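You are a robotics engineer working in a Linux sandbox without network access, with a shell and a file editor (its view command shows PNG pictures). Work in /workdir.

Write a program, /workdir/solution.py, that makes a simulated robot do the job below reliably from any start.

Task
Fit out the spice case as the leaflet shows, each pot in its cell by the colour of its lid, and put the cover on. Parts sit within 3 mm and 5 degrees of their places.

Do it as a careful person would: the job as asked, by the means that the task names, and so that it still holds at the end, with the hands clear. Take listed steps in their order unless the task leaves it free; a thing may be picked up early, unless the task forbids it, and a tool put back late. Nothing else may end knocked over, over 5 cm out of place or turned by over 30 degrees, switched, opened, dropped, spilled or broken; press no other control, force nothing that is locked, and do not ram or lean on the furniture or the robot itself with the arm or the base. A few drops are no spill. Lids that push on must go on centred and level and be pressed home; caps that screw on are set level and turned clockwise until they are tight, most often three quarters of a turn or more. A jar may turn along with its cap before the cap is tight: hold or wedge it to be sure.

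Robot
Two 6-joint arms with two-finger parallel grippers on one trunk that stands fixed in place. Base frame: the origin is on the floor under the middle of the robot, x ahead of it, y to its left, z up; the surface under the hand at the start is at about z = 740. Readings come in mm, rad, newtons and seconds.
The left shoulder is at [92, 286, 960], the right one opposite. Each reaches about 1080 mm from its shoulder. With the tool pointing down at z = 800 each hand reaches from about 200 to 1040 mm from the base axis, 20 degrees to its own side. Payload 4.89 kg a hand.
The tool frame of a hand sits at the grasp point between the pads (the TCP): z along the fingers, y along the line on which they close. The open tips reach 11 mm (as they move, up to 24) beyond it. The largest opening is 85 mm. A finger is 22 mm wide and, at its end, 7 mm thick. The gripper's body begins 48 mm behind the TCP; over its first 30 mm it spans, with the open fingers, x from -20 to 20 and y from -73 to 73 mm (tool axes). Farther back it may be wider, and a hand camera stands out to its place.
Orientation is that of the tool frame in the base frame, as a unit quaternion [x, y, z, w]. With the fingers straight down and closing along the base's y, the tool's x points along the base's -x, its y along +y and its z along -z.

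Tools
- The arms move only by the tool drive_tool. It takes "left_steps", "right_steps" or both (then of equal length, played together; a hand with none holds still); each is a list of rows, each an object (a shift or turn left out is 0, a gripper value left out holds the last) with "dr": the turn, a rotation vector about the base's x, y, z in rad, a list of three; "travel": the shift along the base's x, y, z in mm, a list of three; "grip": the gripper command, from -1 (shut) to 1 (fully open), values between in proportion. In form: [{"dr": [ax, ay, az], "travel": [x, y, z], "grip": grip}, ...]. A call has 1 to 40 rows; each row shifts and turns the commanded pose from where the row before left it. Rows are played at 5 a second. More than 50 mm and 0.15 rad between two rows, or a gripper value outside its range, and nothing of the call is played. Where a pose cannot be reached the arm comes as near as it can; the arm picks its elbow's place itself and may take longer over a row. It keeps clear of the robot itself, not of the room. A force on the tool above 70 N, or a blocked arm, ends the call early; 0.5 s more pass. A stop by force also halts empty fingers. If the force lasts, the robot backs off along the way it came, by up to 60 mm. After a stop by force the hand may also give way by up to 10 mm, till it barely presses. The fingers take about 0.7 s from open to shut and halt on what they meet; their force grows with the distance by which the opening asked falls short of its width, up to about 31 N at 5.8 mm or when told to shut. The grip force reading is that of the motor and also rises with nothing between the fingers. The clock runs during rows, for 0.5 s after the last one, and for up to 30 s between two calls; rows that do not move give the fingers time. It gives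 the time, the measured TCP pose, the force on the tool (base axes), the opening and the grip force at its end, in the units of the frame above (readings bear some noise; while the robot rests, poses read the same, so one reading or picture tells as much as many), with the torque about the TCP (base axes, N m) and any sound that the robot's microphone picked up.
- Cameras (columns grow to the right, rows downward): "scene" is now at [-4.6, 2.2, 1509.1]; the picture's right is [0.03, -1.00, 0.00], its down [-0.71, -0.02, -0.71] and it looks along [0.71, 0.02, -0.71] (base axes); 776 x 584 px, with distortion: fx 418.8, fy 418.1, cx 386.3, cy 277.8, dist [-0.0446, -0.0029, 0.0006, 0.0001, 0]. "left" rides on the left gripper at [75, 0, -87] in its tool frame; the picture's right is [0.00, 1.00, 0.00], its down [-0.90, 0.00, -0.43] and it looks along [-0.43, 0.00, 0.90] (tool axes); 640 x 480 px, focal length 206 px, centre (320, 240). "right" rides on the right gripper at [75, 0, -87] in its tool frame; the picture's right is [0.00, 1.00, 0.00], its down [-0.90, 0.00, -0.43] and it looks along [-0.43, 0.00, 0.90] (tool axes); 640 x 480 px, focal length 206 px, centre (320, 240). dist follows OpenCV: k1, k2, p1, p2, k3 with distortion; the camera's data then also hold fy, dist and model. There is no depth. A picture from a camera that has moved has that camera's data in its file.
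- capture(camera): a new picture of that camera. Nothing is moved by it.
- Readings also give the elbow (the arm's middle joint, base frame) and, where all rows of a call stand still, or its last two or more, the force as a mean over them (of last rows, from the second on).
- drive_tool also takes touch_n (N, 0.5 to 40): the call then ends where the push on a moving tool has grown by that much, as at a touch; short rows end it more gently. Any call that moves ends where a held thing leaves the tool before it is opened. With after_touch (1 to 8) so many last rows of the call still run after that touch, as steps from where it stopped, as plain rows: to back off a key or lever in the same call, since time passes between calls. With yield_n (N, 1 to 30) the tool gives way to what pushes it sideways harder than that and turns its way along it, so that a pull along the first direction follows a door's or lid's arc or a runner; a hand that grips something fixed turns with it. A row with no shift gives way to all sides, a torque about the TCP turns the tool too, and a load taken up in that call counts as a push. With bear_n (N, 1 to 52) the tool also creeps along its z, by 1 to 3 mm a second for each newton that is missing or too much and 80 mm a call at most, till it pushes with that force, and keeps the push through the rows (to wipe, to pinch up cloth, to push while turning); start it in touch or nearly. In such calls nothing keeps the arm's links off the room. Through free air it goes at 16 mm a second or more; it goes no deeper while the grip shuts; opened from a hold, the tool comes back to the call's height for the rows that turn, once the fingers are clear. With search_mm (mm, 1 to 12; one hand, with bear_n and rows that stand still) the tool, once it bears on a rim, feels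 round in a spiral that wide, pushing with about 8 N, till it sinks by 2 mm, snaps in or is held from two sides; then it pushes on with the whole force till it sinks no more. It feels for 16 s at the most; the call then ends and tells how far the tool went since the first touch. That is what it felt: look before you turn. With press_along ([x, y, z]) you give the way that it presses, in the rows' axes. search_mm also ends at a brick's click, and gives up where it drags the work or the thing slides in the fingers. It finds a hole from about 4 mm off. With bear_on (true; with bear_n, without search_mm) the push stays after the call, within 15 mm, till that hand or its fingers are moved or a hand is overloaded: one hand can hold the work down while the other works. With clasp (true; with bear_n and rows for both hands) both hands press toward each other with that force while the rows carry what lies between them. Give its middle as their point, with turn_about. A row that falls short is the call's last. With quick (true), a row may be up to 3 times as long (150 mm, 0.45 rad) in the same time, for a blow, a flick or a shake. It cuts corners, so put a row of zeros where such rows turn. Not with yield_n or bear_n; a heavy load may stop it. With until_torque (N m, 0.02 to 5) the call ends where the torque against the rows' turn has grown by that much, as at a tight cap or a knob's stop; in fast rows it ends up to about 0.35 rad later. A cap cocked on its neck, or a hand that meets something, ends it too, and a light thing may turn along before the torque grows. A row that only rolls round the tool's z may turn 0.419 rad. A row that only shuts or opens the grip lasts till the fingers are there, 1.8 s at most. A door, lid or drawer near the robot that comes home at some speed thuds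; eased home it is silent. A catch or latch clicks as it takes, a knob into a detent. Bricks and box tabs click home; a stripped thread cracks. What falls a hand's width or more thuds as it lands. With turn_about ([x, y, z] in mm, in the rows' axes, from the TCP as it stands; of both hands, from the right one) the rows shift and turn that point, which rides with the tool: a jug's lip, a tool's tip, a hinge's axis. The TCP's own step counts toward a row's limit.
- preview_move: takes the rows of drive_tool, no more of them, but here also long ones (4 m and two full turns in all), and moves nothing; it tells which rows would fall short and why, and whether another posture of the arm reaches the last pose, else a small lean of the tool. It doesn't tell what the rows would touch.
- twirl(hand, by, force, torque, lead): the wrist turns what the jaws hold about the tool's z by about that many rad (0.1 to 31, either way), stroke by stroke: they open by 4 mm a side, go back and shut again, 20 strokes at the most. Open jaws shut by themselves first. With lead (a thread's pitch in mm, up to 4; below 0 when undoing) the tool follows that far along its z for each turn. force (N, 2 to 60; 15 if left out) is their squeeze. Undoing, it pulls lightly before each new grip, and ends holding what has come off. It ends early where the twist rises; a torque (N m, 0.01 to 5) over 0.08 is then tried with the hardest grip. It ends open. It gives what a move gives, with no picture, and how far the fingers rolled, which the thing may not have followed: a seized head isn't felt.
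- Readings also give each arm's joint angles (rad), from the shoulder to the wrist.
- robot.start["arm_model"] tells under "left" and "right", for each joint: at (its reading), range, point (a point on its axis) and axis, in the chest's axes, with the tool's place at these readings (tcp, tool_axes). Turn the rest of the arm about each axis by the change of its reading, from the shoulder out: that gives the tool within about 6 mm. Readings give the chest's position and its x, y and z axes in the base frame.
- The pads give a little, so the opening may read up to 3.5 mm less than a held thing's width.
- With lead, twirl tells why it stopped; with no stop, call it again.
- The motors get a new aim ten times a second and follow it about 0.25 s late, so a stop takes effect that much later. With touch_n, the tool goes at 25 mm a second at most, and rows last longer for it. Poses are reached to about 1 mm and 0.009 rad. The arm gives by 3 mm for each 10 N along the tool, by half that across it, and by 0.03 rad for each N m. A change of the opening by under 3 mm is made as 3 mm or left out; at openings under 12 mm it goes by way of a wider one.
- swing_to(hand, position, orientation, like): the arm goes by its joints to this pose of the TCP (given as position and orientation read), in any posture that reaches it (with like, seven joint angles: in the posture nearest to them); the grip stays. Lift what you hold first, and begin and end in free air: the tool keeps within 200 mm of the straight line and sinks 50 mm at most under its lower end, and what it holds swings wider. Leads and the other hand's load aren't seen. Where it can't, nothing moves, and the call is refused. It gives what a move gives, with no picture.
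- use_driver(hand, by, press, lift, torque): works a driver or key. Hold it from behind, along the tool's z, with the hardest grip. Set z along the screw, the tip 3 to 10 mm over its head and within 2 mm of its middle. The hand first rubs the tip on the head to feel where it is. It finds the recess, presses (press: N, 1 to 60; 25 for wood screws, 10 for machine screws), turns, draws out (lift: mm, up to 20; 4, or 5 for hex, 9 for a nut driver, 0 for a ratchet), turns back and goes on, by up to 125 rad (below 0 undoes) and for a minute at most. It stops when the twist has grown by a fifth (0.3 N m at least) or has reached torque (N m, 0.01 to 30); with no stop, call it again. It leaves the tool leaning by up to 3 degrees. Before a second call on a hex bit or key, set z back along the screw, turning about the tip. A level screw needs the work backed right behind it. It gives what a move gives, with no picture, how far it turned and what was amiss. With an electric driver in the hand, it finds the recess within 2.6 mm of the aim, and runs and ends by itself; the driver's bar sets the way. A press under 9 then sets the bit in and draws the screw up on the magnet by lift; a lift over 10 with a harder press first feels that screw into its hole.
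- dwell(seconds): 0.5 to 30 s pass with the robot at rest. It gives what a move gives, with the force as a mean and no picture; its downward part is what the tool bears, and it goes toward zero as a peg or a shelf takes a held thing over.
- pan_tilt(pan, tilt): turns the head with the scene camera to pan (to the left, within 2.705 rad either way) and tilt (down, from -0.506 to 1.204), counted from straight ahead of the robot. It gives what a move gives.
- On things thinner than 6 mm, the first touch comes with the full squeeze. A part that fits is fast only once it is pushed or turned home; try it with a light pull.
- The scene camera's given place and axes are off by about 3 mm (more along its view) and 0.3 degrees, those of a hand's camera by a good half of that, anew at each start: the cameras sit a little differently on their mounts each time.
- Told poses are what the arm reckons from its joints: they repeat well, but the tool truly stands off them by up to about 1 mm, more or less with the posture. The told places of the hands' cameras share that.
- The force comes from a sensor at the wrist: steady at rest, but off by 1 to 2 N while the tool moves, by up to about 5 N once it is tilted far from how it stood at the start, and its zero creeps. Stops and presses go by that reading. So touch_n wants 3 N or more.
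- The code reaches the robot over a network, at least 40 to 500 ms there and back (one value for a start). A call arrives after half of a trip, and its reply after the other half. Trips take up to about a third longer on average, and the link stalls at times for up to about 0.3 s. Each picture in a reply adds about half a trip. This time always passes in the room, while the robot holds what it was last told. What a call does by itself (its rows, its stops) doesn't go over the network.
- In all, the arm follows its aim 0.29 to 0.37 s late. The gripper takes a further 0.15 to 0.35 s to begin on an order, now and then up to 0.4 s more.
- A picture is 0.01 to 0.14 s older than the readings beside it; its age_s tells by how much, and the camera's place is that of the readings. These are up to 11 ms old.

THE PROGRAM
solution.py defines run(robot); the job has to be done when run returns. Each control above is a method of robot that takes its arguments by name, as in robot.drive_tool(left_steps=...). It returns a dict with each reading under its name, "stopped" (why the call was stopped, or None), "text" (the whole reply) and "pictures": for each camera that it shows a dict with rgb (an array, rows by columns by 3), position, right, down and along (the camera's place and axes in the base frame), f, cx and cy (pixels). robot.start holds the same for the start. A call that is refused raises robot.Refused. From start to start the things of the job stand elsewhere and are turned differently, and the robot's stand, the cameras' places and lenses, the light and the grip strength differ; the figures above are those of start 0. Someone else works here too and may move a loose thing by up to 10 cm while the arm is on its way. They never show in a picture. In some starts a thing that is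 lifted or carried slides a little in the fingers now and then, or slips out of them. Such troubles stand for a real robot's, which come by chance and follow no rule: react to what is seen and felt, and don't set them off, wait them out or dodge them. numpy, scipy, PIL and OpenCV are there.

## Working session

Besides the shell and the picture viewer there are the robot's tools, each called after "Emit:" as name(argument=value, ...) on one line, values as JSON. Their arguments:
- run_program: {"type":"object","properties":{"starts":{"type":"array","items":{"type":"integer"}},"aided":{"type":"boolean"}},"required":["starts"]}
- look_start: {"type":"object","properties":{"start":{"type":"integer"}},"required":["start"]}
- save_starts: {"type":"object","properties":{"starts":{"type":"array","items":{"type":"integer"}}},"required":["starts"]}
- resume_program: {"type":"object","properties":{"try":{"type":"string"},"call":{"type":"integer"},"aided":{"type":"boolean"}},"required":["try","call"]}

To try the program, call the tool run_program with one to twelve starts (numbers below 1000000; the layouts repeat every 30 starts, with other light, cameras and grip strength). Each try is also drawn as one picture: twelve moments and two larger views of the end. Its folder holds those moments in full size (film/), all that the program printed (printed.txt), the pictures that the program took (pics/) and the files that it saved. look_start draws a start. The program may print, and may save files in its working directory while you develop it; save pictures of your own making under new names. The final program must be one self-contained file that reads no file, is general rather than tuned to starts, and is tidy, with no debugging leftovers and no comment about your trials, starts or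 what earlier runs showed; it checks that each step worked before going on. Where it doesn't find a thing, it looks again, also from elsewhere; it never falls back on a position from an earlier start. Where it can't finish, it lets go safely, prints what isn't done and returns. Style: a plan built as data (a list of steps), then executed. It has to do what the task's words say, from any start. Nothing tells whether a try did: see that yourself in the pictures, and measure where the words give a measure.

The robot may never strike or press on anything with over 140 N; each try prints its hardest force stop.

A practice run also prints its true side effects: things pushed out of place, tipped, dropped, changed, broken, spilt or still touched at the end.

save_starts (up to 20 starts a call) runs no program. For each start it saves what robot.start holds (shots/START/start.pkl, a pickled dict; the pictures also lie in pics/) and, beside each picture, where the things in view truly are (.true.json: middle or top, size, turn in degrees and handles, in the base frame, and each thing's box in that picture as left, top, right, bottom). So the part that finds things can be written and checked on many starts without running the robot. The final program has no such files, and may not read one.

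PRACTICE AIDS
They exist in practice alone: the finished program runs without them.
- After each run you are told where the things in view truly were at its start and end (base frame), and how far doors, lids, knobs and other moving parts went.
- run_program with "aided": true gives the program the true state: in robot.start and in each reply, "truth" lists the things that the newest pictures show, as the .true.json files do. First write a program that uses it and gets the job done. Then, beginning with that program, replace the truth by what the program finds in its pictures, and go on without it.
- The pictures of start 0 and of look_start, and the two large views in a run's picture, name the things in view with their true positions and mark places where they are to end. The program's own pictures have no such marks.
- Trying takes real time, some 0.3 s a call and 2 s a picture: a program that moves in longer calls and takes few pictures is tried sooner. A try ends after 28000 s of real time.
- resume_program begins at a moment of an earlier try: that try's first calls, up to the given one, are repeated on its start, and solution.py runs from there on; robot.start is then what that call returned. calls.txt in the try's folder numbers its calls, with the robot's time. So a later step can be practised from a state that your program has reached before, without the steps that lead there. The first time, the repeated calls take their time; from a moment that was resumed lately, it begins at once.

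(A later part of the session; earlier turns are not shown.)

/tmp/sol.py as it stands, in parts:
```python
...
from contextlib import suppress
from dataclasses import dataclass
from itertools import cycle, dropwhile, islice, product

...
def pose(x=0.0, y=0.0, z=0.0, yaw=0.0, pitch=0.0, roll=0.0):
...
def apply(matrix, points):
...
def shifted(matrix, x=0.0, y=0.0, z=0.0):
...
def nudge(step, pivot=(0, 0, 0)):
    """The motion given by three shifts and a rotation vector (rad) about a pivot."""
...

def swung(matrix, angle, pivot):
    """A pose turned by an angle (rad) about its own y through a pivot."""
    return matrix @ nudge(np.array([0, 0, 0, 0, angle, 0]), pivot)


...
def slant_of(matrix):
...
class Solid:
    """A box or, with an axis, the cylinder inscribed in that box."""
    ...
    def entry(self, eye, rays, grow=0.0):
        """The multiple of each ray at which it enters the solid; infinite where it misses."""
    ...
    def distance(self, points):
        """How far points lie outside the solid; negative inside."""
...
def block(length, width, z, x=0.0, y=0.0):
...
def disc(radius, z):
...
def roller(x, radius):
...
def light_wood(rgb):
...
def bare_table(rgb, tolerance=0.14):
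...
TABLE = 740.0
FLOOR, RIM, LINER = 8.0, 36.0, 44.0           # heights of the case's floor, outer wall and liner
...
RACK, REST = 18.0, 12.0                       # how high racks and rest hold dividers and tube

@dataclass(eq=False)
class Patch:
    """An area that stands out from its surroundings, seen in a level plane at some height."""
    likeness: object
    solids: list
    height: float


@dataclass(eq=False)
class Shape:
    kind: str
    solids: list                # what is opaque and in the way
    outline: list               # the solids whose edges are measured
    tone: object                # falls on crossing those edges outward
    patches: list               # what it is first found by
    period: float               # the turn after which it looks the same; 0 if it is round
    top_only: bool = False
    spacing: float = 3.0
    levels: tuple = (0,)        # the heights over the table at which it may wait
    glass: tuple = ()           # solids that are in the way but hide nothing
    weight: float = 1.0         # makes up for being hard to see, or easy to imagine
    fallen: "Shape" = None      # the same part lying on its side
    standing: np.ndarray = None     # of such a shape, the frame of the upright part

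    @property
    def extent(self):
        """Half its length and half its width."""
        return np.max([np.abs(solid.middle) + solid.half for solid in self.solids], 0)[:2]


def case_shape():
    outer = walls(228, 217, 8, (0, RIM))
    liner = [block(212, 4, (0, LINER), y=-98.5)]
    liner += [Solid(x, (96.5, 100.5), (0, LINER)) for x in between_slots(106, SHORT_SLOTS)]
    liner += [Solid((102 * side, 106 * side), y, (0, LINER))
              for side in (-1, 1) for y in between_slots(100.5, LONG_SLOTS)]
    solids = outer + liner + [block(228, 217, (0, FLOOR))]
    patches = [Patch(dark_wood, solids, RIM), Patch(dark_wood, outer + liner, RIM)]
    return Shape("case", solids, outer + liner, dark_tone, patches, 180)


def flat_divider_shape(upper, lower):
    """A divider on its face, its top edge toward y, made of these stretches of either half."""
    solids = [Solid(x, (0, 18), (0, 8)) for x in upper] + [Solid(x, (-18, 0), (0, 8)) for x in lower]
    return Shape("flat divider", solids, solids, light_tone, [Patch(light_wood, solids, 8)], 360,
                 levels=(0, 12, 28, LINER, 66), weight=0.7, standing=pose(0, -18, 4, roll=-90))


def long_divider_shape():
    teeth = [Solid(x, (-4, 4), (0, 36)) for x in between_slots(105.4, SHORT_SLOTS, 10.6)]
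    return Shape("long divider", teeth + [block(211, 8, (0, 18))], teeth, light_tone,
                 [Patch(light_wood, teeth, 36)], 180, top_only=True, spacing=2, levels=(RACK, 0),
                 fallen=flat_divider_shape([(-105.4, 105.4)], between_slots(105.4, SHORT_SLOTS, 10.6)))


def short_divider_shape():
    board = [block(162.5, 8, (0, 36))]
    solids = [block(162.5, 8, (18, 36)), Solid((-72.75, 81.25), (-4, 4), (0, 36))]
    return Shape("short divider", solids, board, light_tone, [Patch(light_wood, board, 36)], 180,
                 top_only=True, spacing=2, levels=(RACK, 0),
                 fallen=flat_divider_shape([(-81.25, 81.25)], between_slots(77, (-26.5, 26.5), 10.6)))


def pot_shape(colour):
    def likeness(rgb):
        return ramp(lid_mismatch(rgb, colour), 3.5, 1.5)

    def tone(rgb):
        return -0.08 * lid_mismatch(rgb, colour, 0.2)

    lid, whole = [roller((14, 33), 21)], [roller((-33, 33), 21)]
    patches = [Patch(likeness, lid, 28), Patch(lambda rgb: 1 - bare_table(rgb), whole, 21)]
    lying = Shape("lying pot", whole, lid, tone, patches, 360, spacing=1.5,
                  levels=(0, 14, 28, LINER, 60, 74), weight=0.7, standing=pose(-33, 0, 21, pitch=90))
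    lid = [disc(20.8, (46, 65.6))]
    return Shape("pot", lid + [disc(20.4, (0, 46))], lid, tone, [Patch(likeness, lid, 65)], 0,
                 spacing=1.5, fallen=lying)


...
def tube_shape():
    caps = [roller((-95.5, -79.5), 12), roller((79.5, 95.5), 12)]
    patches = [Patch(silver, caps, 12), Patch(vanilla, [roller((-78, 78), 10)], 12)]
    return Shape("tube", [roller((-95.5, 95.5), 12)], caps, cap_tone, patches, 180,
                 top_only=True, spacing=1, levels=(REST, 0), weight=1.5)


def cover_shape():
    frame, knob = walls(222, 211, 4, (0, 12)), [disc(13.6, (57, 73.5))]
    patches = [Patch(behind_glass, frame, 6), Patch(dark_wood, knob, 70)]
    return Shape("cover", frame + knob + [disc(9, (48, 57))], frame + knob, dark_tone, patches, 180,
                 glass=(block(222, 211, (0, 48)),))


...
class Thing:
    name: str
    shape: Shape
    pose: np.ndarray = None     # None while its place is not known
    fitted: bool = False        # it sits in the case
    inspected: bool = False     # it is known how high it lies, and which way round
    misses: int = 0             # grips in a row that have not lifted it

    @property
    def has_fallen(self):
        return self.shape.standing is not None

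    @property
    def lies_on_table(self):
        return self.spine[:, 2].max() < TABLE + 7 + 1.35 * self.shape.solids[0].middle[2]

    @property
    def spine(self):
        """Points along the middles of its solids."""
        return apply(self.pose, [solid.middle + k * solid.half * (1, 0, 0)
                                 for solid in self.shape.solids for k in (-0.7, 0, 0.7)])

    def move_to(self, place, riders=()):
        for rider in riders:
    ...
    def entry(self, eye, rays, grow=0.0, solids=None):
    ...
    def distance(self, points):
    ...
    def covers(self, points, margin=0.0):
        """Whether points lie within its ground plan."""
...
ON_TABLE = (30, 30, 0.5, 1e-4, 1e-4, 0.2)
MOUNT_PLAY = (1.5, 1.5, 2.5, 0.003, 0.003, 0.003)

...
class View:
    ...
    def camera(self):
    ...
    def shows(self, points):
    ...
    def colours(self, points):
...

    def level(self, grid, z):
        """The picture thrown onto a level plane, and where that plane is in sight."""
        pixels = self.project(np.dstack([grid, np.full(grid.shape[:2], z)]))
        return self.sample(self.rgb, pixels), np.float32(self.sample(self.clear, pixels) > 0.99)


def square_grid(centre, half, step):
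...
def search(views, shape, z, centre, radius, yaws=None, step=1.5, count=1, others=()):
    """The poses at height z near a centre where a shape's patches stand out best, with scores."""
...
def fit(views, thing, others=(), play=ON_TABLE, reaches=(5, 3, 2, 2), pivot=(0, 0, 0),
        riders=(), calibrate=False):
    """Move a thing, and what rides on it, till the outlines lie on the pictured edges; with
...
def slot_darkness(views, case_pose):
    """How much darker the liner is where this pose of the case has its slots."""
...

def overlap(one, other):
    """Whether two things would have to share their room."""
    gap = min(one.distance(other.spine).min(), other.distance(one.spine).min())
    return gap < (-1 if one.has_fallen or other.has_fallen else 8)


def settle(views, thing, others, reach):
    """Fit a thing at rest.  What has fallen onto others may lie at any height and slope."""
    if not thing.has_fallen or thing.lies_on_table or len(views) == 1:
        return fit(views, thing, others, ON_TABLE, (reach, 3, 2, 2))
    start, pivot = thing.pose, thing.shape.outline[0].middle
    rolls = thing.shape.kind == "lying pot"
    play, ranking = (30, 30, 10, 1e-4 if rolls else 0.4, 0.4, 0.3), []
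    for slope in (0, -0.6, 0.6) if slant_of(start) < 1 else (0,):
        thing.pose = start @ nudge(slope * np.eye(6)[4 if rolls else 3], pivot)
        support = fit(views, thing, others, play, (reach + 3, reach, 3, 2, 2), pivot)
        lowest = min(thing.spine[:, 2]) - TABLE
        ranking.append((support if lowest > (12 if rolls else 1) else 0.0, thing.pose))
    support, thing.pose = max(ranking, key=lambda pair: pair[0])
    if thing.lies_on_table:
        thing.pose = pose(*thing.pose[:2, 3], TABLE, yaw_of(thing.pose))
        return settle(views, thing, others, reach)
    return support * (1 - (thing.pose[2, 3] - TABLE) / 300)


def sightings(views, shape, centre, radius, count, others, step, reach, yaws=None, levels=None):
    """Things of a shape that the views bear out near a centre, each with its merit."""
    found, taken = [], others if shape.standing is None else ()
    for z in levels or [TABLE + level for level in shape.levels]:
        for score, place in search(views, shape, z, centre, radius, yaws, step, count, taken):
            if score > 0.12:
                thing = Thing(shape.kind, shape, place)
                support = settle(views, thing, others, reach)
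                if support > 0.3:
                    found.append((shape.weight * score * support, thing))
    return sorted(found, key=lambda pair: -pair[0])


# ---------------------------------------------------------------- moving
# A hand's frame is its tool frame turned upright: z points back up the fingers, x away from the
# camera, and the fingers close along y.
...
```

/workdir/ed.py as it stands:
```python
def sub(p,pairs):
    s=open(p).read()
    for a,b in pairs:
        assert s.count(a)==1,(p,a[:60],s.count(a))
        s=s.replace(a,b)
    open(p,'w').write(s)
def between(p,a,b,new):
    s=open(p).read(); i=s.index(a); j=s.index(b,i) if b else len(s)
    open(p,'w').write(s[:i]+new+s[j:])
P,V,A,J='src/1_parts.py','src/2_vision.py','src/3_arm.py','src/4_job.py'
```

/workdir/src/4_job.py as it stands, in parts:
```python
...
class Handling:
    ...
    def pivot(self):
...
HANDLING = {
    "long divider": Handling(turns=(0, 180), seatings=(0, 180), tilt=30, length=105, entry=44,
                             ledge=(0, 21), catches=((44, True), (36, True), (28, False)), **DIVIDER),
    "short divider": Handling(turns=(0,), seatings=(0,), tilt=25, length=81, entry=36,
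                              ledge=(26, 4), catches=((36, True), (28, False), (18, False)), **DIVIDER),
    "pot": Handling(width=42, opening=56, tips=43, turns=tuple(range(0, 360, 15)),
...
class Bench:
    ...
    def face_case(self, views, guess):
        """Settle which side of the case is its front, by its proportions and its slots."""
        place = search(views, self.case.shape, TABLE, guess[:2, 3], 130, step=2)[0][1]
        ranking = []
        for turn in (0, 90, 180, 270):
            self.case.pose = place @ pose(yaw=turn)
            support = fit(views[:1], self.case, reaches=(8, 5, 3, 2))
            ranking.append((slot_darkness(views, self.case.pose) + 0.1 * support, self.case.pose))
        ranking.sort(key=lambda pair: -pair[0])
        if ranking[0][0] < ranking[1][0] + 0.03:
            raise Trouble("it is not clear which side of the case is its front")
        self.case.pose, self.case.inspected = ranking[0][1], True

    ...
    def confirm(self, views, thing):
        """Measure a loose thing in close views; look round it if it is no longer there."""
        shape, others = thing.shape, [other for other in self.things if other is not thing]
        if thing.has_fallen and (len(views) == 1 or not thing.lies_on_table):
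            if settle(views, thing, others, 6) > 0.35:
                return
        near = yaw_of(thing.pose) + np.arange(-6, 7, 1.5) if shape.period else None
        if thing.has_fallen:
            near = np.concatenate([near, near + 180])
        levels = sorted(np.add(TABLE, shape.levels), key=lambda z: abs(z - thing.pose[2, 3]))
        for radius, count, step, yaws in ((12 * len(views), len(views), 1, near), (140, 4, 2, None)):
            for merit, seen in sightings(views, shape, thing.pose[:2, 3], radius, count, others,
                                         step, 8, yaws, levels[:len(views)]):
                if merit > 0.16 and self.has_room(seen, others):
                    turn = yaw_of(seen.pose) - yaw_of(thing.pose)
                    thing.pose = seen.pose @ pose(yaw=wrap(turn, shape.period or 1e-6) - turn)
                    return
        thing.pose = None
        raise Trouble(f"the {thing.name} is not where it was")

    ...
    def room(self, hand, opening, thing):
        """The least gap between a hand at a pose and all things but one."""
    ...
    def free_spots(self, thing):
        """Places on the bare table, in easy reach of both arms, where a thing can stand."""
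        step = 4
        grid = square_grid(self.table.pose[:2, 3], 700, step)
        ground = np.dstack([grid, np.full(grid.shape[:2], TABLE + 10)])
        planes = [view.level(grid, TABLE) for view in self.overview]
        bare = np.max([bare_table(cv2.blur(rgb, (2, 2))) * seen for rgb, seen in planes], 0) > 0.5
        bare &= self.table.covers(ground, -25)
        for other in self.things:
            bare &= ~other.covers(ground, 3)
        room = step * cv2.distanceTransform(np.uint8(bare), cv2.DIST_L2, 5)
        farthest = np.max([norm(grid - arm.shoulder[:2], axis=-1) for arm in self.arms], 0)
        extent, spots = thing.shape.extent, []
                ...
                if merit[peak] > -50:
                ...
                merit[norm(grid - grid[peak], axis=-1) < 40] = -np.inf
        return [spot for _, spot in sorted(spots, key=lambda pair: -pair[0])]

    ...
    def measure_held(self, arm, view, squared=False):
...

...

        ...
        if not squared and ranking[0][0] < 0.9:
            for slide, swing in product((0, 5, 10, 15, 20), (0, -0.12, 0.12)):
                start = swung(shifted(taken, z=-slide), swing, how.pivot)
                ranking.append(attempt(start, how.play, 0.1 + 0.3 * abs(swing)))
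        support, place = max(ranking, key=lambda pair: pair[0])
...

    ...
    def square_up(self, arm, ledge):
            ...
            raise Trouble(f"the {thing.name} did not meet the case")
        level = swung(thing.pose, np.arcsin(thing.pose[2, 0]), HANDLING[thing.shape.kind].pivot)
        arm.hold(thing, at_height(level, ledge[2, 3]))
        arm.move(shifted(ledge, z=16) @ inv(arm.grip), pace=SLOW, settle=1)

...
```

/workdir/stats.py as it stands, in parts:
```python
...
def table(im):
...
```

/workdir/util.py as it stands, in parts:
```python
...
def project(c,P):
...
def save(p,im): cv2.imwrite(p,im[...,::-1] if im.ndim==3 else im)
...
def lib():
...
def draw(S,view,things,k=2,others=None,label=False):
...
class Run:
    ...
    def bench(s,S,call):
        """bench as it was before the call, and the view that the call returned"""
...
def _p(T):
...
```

View /tmp/m.png

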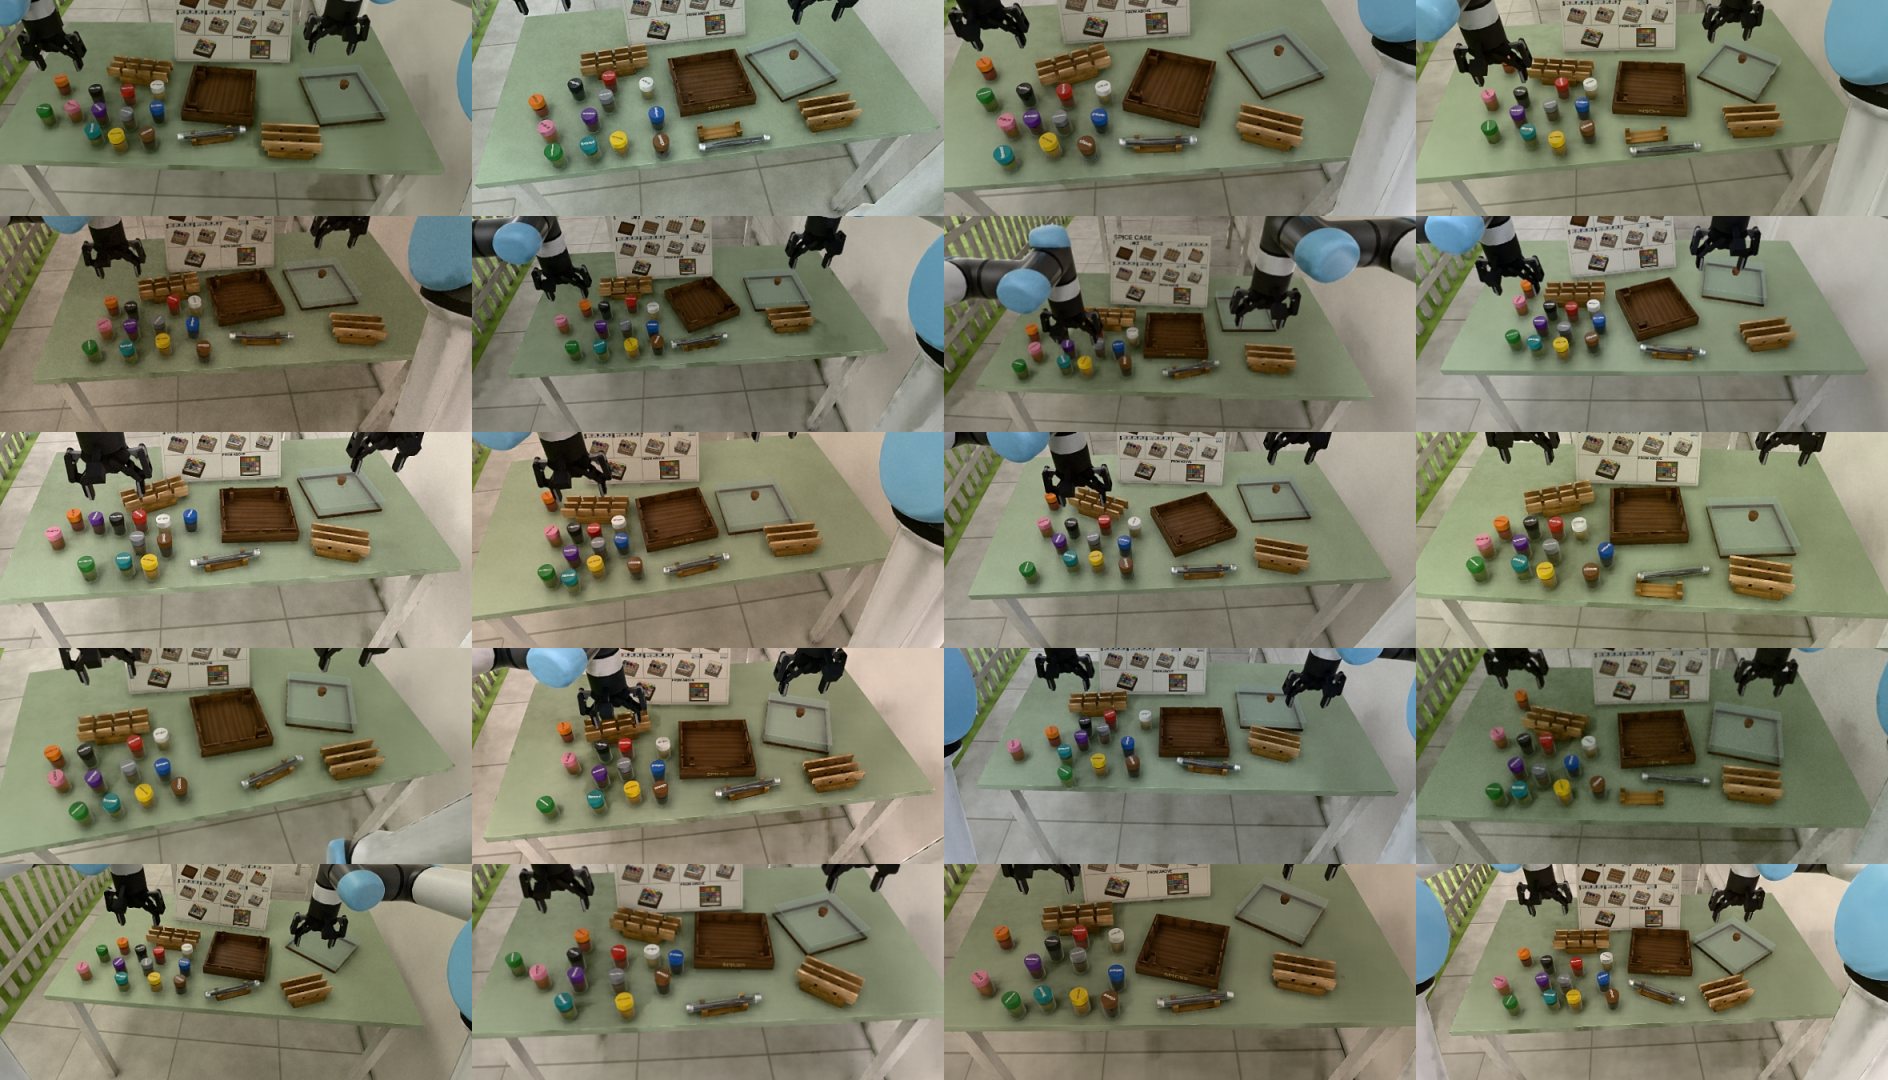

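```bash
cd /workdir && cp -r src /tmp/src_016 && python3 - <<'E'
from ed import *
# ---------------- parts
sub(P,[
("from dataclasses import dataclass\n","from copy import copy\nfrom dataclasses import dataclass, replace\n"),
('''def swung(matrix, angle, pivot):
    """A pose turned by an angle (rad) about its own y through a pivot."""
    return matrix @ nudge(np.array([0, 0, 0, 0, angle, 0]), pivot)
''','''def turned(matrix, pivot, yaw=0.0, pitch=0.0, roll=0.0):
    """A pose turned about its own axes through a pivot."""
    return matrix @ pose(*pivot, yaw, pitch, roll) @ pose(*np.negative(pivot))
'''),
('''    fallen: "Shape" = None      # the same part lying on its side
    standing: np.ndarray = None     # of such a shape, the frame of the upright part
''','''    stray: "Stray" = None       # the same part after a fall
'''),
('''def case_shape():''','''@dataclass(eq=False)
class Stray(Shape):
    """The shape of a part that may lie anyhow, in the frame that it has when it lies flat."""
    standing: np.ndarray = None     # the frame of the upright part
    pivot: tuple = ()               # the middle of what it is found by
    attitudes: tuple = ((),)        # the turns about that in which it is tried
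    likenesses: tuple = ((),)       # the turns about that which leave it the same


ROLLS = tuple((0, 0, roll) for roll in range(0, 360, 2))


def case_shape():'''),
('''    return Shape("flat divider", solids, solids, light_tone, [Patch(light_wood, solids, 8)], 360,
                 levels=(0, 12, 28, LINER, 66), weight=0.7, standing=pose(0, -18, 4, roll=-90))
''','''    face = Patch(light_wood, [Solid(upper[0], (-16, 16), (0, 8))], 4)
    return Stray("flat divider", solids, solids, light_tone, [face], 180, pivot=(0, 0, 4),
                 standing=pose(0, -18, 4, roll=-90), attitudes=ROLLS[::15], likenesses=((), (0, 180)))
'''),
("fallen=flat_divider_shape([(-105.4","stray=flat_divider_shape([(-105.4"),
("fallen=flat_divider_shape([(-81.25","stray=flat_divider_shape([(-81.25"),
('''    lid, whole = [roller((14, 33), 21)], [roller((-33, 33), 21)]
    patches = [Patch(likeness, lid, 28), Patch(lambda rgb: 1 - bare_table(rgb), whole, 21)]
    lying = Shape("lying pot", whole, lid, tone, patches, 360, spacing=1.5,
                  levels=(0, 14, 28, LINER, 60, 74), weight=0.7, standing=pose(-33, 0, 21, pitch=90))
''','''    blot = Patch(likeness, [Solid((4.5, 42.5), (-19, 19), (0, 42), axis=2)], 21)
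    attitudes = ((0, -90), (0, 90), *product(range(0, 360, 30), (-60, -30, 0, 30, 60)))
    lying = Stray("lying pot", [roller((-33, 33), 21)], [roller((14, 33), 21)], tone, [blot], 0,
                  spacing=1.5, standing=pose(-33, 0, 21, pitch=90), pivot=(23.5, 0, 21),
                  attitudes=attitudes, likenesses=ROLLS)
'''),
("spacing=1.5, fallen=lying)","spacing=1.5, stray=lying)"),
('''    return Shape("tube", [roller((-95.5, 95.5), 12)], caps, cap_tone, patches, 180,
                 top_only=True, spacing=1, levels=(REST, 0), weight=1.5)
''','''    looks = "tube", [roller((-95.5, 95.5), 12)], caps, cap_tone, patches, 180, True, 1
    stray = Stray(*looks, standing=pose(), pivot=(0, 0, 12), likenesses=ROLLS,
                  attitudes=tuple(product([0], range(-30, 31, 6))))
    return Shape(*looks, levels=(REST, 0), weight=1.5, stray=stray)
'''),
('''    return Shape("cover", frame + knob + [disc(9, (48, 57))], frame + knob, dark_tone, patches, 180,
                 glass=(block(222, 211, (0, 48)),))
''','''    looks = "cover", frame + knob + [disc(9, (48, 57))], frame + knob, dark_tone, patches, 180
    glass, slopes = (block(222, 211, (0, 48)),), (-24, -12, 0, 12, 24)
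    stray = Stray(*looks, glass=glass, standing=pose(), pivot=(0, 0, 65),
                  attitudes=tuple(product((0, 90), slopes, slopes)))
    return Shape(*looks, glass=glass, stray=stray)
'''),
('''    misses: int = 0             # grips in a row that have not lifted it

    @property
    def has_fallen(self):
        return self.shape.standing is not None

    @property
    def lies_on_table(self):
        return self.spine[:, 2].max() < TABLE + 7 + 1.35 * self.shape.solids[0].middle[2]
''','''    misses: tuple = ()          # the poses of the hand in which it has just failed to grip it

    @property
    def is_stray(self):
        return isinstance(self.shape, Stray)
'''),
])
sub(P,[("from dataclasses import dataclass, replace\n","from dataclasses import dataclass\n")])
# ---------------- vision
sub(V,[
('''    def level(self, grid, z):''','''    def without(self, things):
        """The same view, blind to where some things are."""
        view = copy(self)
        view.clear = self.clear.copy()
        corners = np.array(list(product((-1, 1), repeat=3)))
        for thing in things:
            for solid in thing.shape.solids:
                pixels = self.project(apply(thing.pose, solid.middle + corners * (solid.half + 1)))
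                cv2.fillConvexPoly(view.clear, cv2.convexHull(np.int32(pixels.round())), 0)
        return view

    def level(self, grid, z):'''),
("MOUNT_PLAY =","ANYHOW = (20, 20, 20, 0.3, 0.3, 0.3)\nMOUNT_PLAY ="),
])
between(V,"def overlap(one, other):",None,'''def overlap(one, other):
    """Whether two things would have to share their room."""
    gap = min(one.distance(other.spine).min(), other.distance(one.spine).min())
    return gap < (-1 if one.is_stray or other.is_stray else 8)


def best_first(pairs):
    return sorted(pairs, key=lambda pair: -pair[0])


def sightings(views, shape, centre, radius, count, others, step, reach, yaws=None, levels=None):
    """Upright things of a shape that the views bear out near a centre, each with its merit."""
    found = []
    for z in levels or [TABLE + level for level in shape.levels]:
        for score, place in search(views, shape, z, centre, radius, yaws, step, count, others):
            if score > 0.12:
                thing = Thing(shape.kind, shape, place)
                support = fit(views, thing, others, ON_TABLE, (reach, 3, 2, 2))
                if support > 0.3:
                    found.append((shape.weight * score * support, thing))
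    return best_first(found)


def agreement(views, thing, others):
    """How much more a thing's colour shows where it should than just beside that."""
    shape, inside, beside = thing.shape, [np.zeros(40)], [np.zeros(1)]
    size = max(norm(np.abs(solid.middle - shape.pivot) + solid.half) for solid in shape.outline)
    grid = square_grid((0, 0), 1.2 * size + 8, 2 + size / 100).reshape(-1, 2)
    for view in views:
        eye = view.eye
        points = apply(thing.pose, shape.pivot) + grid @ view.camera[:3, :2].T
        points = points[view.shows(points)]
        rays = points[np.isfinite(thing.entry(eye, points - eye, 7, shape.outline))] - eye
        if len(rays):
            front = np.min([other.entry(eye, rays, -1) for other in (thing, *others)], 0)
            shown = thing.entry(eye, rays, solids=shape.outline) < front
            likeness = shape.patches[0].likeness(view.colours(eye + rays))
            inside.append(likeness[shown])
            beside.append(likeness[~shown])
    return np.concatenate(inside).mean() - np.concatenate(beside).mean()


def stray_sightings(views, shape, centre, radius, count, others, step, reach):
    """Things of a shape, at any height and slope, that the views bear out near a centre."""
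    places, found = [], []
    for score, place in best_first(pair for z in range(0, 120, 12) for pair in search(
            views, shape, TABLE + z, centre, radius, None, step, count)):
        if score > 0.1 and all(norm((place - other)[:3, 3]) > 15 * step for other in places):
            places.append(place)
    for place in places[:count]:
        near = [other for other in others if other.covers(place[:3, 3], shape.extent[0] + 50)]
        guesses = [Thing(shape.kind, shape, turned(place, shape.pivot, *turn))
                   for turn in shape.attitudes]
        for _, thing in best_first((agreement(views, guess, near), guess) for guess in guesses)[:6]:
            support = fit(views, thing, near, ANYHOW, (2 * reach, reach, reach, 3, 2, 2), shape.pivot)
            thing.pose = max((turned(thing.pose, shape.pivot, *turn) for turn in shape.likenesses),
                             key=lambda like: like[2, 2])
            found.append((support * agreement(views, thing, near), thing))
    return best_first(found)
''')
# ---------------- job
sub(J,[
("slot_darkness(views, self.case.pose) + 0.1 * support","slot_darkness(views, self.case.pose) + support"),
("ranking[1][0] + 0.03:","ranking[1][0] + 0.05:"),
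("        ranking.sort(key=lambda pair: -pair[0])\n","        ranking = best_first(ranking)\n"),
("sorted(spots, key=lambda pair: -pair[0])","best_first(spots)"),
("swung(shifted(taken, z=-slide), swing, how.pivot)","turned(shifted(taken, z=-slide), how.pivot, pitch=swing)"),
("(0, -0.12, 0.12)):","(0, -7, 7)):"),("0.1 + 0.3 * abs(swing)","0.1 + 0.005 * abs(swing)"),
('''        level = swung(thing.pose, np.arcsin(thing.pose[2, 0]), HANDLING[thing.shape.kind].pivot)
''','''        slope = np.degrees(np.arcsin(thing.pose[2, 0]))
        level = turned(thing.pose, HANDLING[thing.shape.kind].pivot, pitch=slope)
'''),
])
E
sed -i 's/has_fallen/is_stray/g' src/4_job.py debug.py; cat > t17.py <<'E'
import util,sys,numpy as np,time,cv2
from util import _p
S=util.lib(); inv=np.linalg.inv
def go(rn,calls,nm,centre=None,count=4,show=3,img=False):
    R=util.Run(rn); wide=isinstance(calls,int)
    if wide: calls=[c for c in R.pic if c<=calls][-7:]
    b,_,_=R.bench(S,calls[-1]); V=[R.bench(S,c)[2] for c in calls]
    O=[t for t in b.things if t.name!=nm or ('div' in nm and S.slant_of(t.pose)<1 and (t.fitted or abs(t.pose[2,3]-758)<3))]
    V=[v.without([t for t in O if 'div' in t.name and 'div' in nm]) for v in V]
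    sh=b.shapes[nm].stray; t=time.time()
    F=S.stray_sightings(V,sh,b.table.pose[:2,3],680,count,O,4,3) if wide else S.stray_sightings(V,sh,centre,50,2,O,2,6)
    print(rn,calls[-1],nm,'%.0fs'%(time.time()-t)); last=[]
    for m,x in F:
        if any(np.abs(x.pose-l)[:3,3].max()<3 and np.abs(x.pose-l)[:3,:3].max()<.1 for l in last): continue
        last.append(x.pose)
        if len(last)<=show: print('    %.2f agr %.2f'%(m,S.agreement(V,x,O)),_p(x.pose),S.apply(x.pose,(0,0,sh.pivot[2])).round(0))
    if img:
        I=[util.draw(S,v,[F[0][1]],k=1,others=O)[:480,:640] for v in V]; util.save('/tmp/m.png',np.hstack(I[:3]))
if __name__=='__main__':
  go('16:3',239,'short divider'); go('16:3',[241,243,245],'short divider',(650,-110))
  go('15:2',65,'long divider'); go('15:2',[67,69,72],'long divider',(730,40))
  go('15:4',65,'long divider'); go('15:4',[67,69,71],'long divider',(720,70))
  go('15:4',281,'red pot'); go('15:4',378,'grey pot'); go('15:4',378,'brown pot'); go('15:4',378,'white pot'); go('15:4',378,'black pot'); go('15:4',459,'tube'); go('15:4',459,'cover')
E
python3 t17.py
```

```text
16:3 239 short divider 8s
    0.47 agr 0.66 (652.54 -111.65 775.65 | 172.26 18.4 1.3) [ 651. -111.  779.]
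    0.34 agr 0.64 (651.91 -110.80 777.58 | 170.72 16.6 -14.5) [ 651. -112.  781.]
    0.23 agr 0.53 (651.18 -113.38 779.90 | -6.69 -12.7 -9.4) [ 650. -113.  784.]
16:3 245 short divider 4s
    0.55 agr 0.73 (652.66 -112.07 774.54 | 171.53 19.1 1.8) [ 651. -112.  778.]
    0.36 agr 0.61 (650.62 -112.19 774.72 | -7.65 -18.4 -2.5) [ 649. -112.  779.]
    0.35 agr 0.60 (647.62 -111.27 772.82 | -8.89 -19.7 -1.2) [ 646. -111.  777.]
15:2 65 long divider 11s
    0.37 agr 0.45 (738.42 37.59 741.01 | -20.22 0.2 9.7) [738.  37. 745.]
    0.30 agr 0.41 (738.27 37.72 741.01 | 159.79 -0.2 -9.7) [738.  37. 745.]
    0.24 agr 0.37 (738.08 33.99 739.87 | -19.74 0.8 19.0) [738.  33. 744.]
15:2 72 long divider 5s
    0.50 agr 0.62 (735.76 37.42 745.42 | -20.20 -0.1 -16.9) [736.  39. 749.]
    0.35 agr 0.53 (734.08 38.28 745.26 | 159.70 0.5 17.2) [734.  39. 749.]
    0.29 agr 0.57 (736.32 38.50 740.00 | -21.89 0.9 -6.7) [737.  39. 744.]
15:4 65 long divider 11s
    0.28 agr 0.30 (717.38 69.43 757.18 | -89.12 0.1 -89.9) [721.  69. 757.]
    0.28 agr 0.30 (725.33 69.53 757.12 | 90.88 -0.1 -90.0) [721.  69. 757.]
    0.25 agr 0.30 (717.41 69.38 756.88 | 90.87 -0.0 89.8) [721.  69. 757.]
15:4 71 long divider 6s
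    0.29 agr 0.30 (717.10 69.29 756.30 | -89.19 -0.2 -89.3) [721.  69. 756.]
    0.26 agr 0.30 (717.40 69.42 756.45 | 90.79 0.2 89.4) [721.  69. 756.]
    0.24 agr 0.29 (724.71 69.41 757.88 | -89.15 -0.0 89.7) [721.  69. 758.]
15:4 281 red pot 4s
    0.28 agr 0.46 (664.36 -79.66 736.43 | -78.27 -0.7 0.8) [664. -79. 757.]
    0.13 agr 0.38 (679.97 -96.43 738.92 | 178.41 -15.9 0.6) [686. -96. 759.]
    0.10 agr 0.28 (661.69 -93.46 725.48 | 131.38 -69.5 0.8) [ 675. -108.  733.]
15:4 378 grey pot 4s
    0.23 agr 0.44 (698.48 64.57 738.39 | -100.21 -2.2 0.3) [699.  65. 759.]
    0.18 agr 0.37 (1088.04 -155.54 855.75 | 145.80 49.1 0.8) [1075. -146.  870.]
    0.16 agr 0.40 (692.58 28.00 737.02 | 88.54 -20.8 -0.5) [692.  21. 757.]
15:4 378 brown pot 5s
    0.27 agr 0.47 (931.96 35.01 775.35 | -169.53 36.9 0.0) [920.  33. 792.]
    0.25 agr 0.44 (895.96 28.69 749.39 | 10.00 -40.9 0.2) [882.  26. 765.]
    0.22 agr 0.40 (1011.83 -173.23 775.16 | 2.83 -49.6 0.8) [ 996. -174.  789.]
15:4 378 white pot 5s
    0.69 agr 0.81 (742.95 22.80 771.04 | 125.15 -89.3 0.9) [755.   6. 771.]
    0.69 agr 0.82 (750.10 26.13 771.00 | 103.47 -89.2 0.7) [755.   6. 771.]
    0.68 agr 0.81 (748.06 25.39 770.88 | 111.16 -88.9 -0.9) [755.   6. 771.]
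15:4 378 black pot 4s
    0.33 agr 0.43 (750.26 208.43 768.25 | -60.67 -85.3 0.0) [740. 227. 770.]
    0.32 agr 0.43 (748.30 207.72 768.13 | -68.00 -85.0 0.8) [740. 227. 770.]
    0.24 agr 0.49 (740.47 225.65 764.98 | 93.17 -47.9 -0.6) [741. 210. 779.]
15:4 459 tube 11s
    0.24 agr 0.39 (705.47 127.99 738.60 | 151.67 -1.0 0.0) [706. 128. 751.]
    0.23 agr 0.34 (703.30 126.10 743.65 | 153.47 -4.2 -0.2) [704. 126. 756.]
    0.16 agr 0.26 (707.71 126.64 730.75 | 152.12 3.6 0.0) [707. 127. 743.]
15:4 459 cover 23s
    0.29 agr 0.33 (853.55 -441.73 737.65 | 4.72 -0.1 -0.1) [ 853. -442.  803.]
    0.17 agr 0.28 (857.90 -443.24 734.99 | 97.05 -2.5 -2.7) [ 855. -446.  800.]
    0.09 agr 0.19 (848.94 -446.86 733.15 | 94.63 -2.2 0.2) [ 849. -449.  798.]
```

```bash
cd /workdir && cat > t18.py <<'E'
from t17 import *
R=util.Run('15:2'); calls=[67,69,72]; b,_,_=R.bench(S,72); V=[R.bench(S,c)[2] for c in calls]
sh=b.shapes['long divider'].stray; rows=[]
for T in (S.pose(735.76,37.42,745.42,-20.2,0,-16.9),S.pose(736,39,740,-20.2)):
    t=S.Thing('x',sh,T)
    print(S.agreement(V,t,[]),S.fit(V,t,[b.case],S.ANYHOW,(2,2),sh.pivot),_p(t.pose),S.agreement(V,t,[]))
    I=[util.draw(S,v,[t],k=3) for v in V]
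    rows.append(np.hstack([I[1][560:760,620:1320],np.rot90(I[2][500:1100,950:1150])]))
L=[cv2.resize(np.dstack([S.light_wood(v.rgb)*255]*3).astype(np.uint8),None,fx=3,fy=3) for v in V]
rows.append(np.hstack([L[1][560:760,620:1320],np.rot90(L[2][500:1100,950:1150])]))
util.save('/tmp/m.png',np.vstack(rows))
go('15:4',378,'brown pot',count=12,show=10)
E
python3 t18.py
```

```text
Traceback (most recent call last):
  File "/workdir/t18.py", line 6, in <module>
    print(S.agreement(V,t,[]),S.fit(V,t,[b.case],S.ANYHOW,(2,2),sh.pivot),_p(t.pose),S.agreement(V,t,[]))
                                                                          ^^
NameError: name '_p' is not defined. Did you mean: 'np'?
```

View /tmp/m.png

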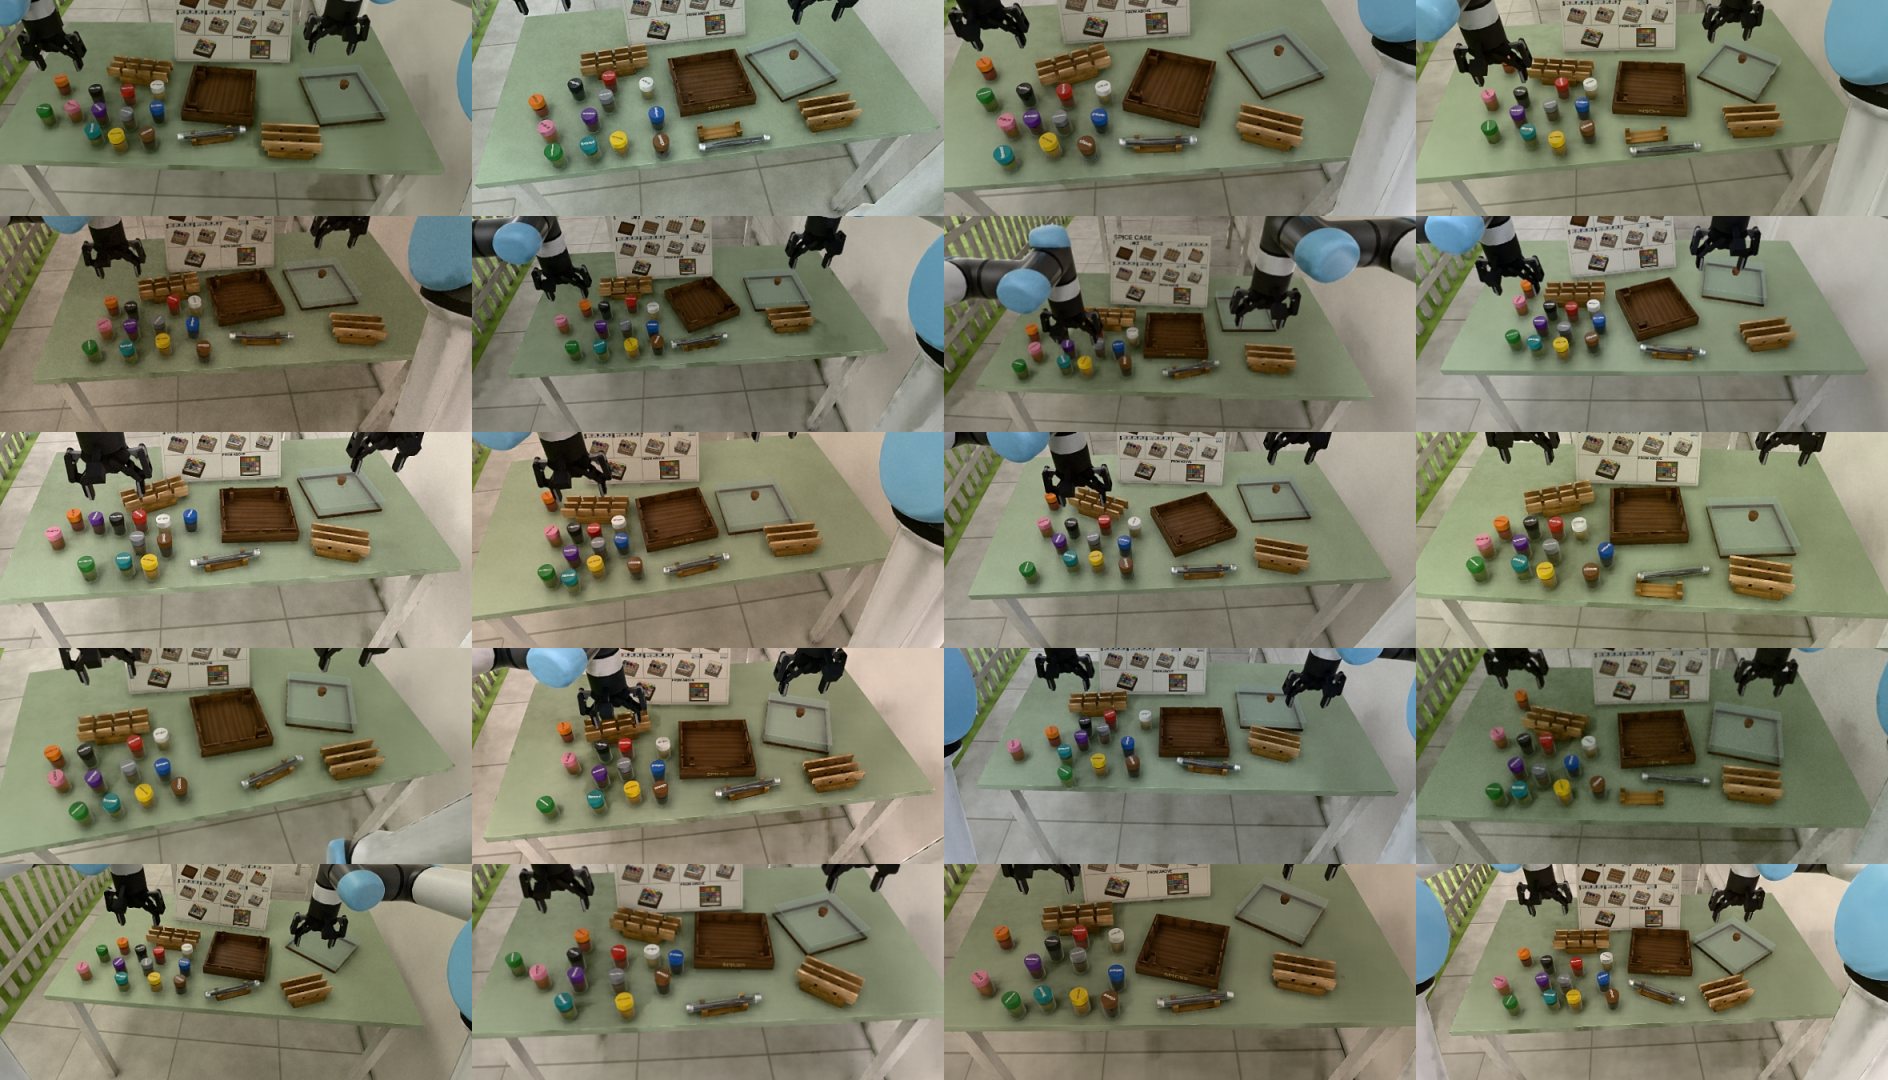

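```bash
cd /workdir && rm /tmp/m.png; sed -i '1a from util import _p' t18.py; python3 t18.py
```

```text
0.6207088409584746 0.8204212 (736.19 37.85 744.48 | -20.18 -0.4 -15.4) 0.623966023945349
0.5869117850583928 0.65273833 (736.14 38.44 741.73 | -20.36 -0.4 -5.2) 0.6100371274599264
15:4 378 brown pot 9s
    0.27 agr 0.47 (931.96 35.01 775.35 | -169.53 36.9 0.0) [920.  33. 792.]
    0.25 agr 0.44 (895.96 28.69 749.39 | 10.00 -40.9 0.2) [882.  26. 765.]
    0.22 agr 0.40 (1011.83 -173.23 775.16 | 2.83 -49.6 0.8) [ 996. -174.  789.]
    0.20 agr 0.39 (873.27 194.58 747.44 | 6.91 -41.0 0.6) [860. 193. 763.]
    0.19 agr 0.35 (1042.29 -173.68 811.11 | -179.01 49.4 0.6) [1026. -174.  825.]
    0.18 agr 0.35 (1037.57 -169.88 828.69 | -173.79 71.8 0.1) [1018. -172.  835.]
    0.18 agr 0.39 (909.27 200.10 781.85 | -171.03 46.4 -0.1) [894. 198. 796.]
    0.17 agr 0.33 (1039.17 -180.96 822.03 | 167.48 63.6 0.9) [1021. -177.  831.]
    0.15 agr 0.39 (856.95 -439.68 779.60 | -84.97 -60.4 0.6) [ 855. -422.  790.]
    0.15 agr 0.30 (557.30 -6.33 810.52 | 171.85 29.2 0.9) [547.  -5. 829.]
```

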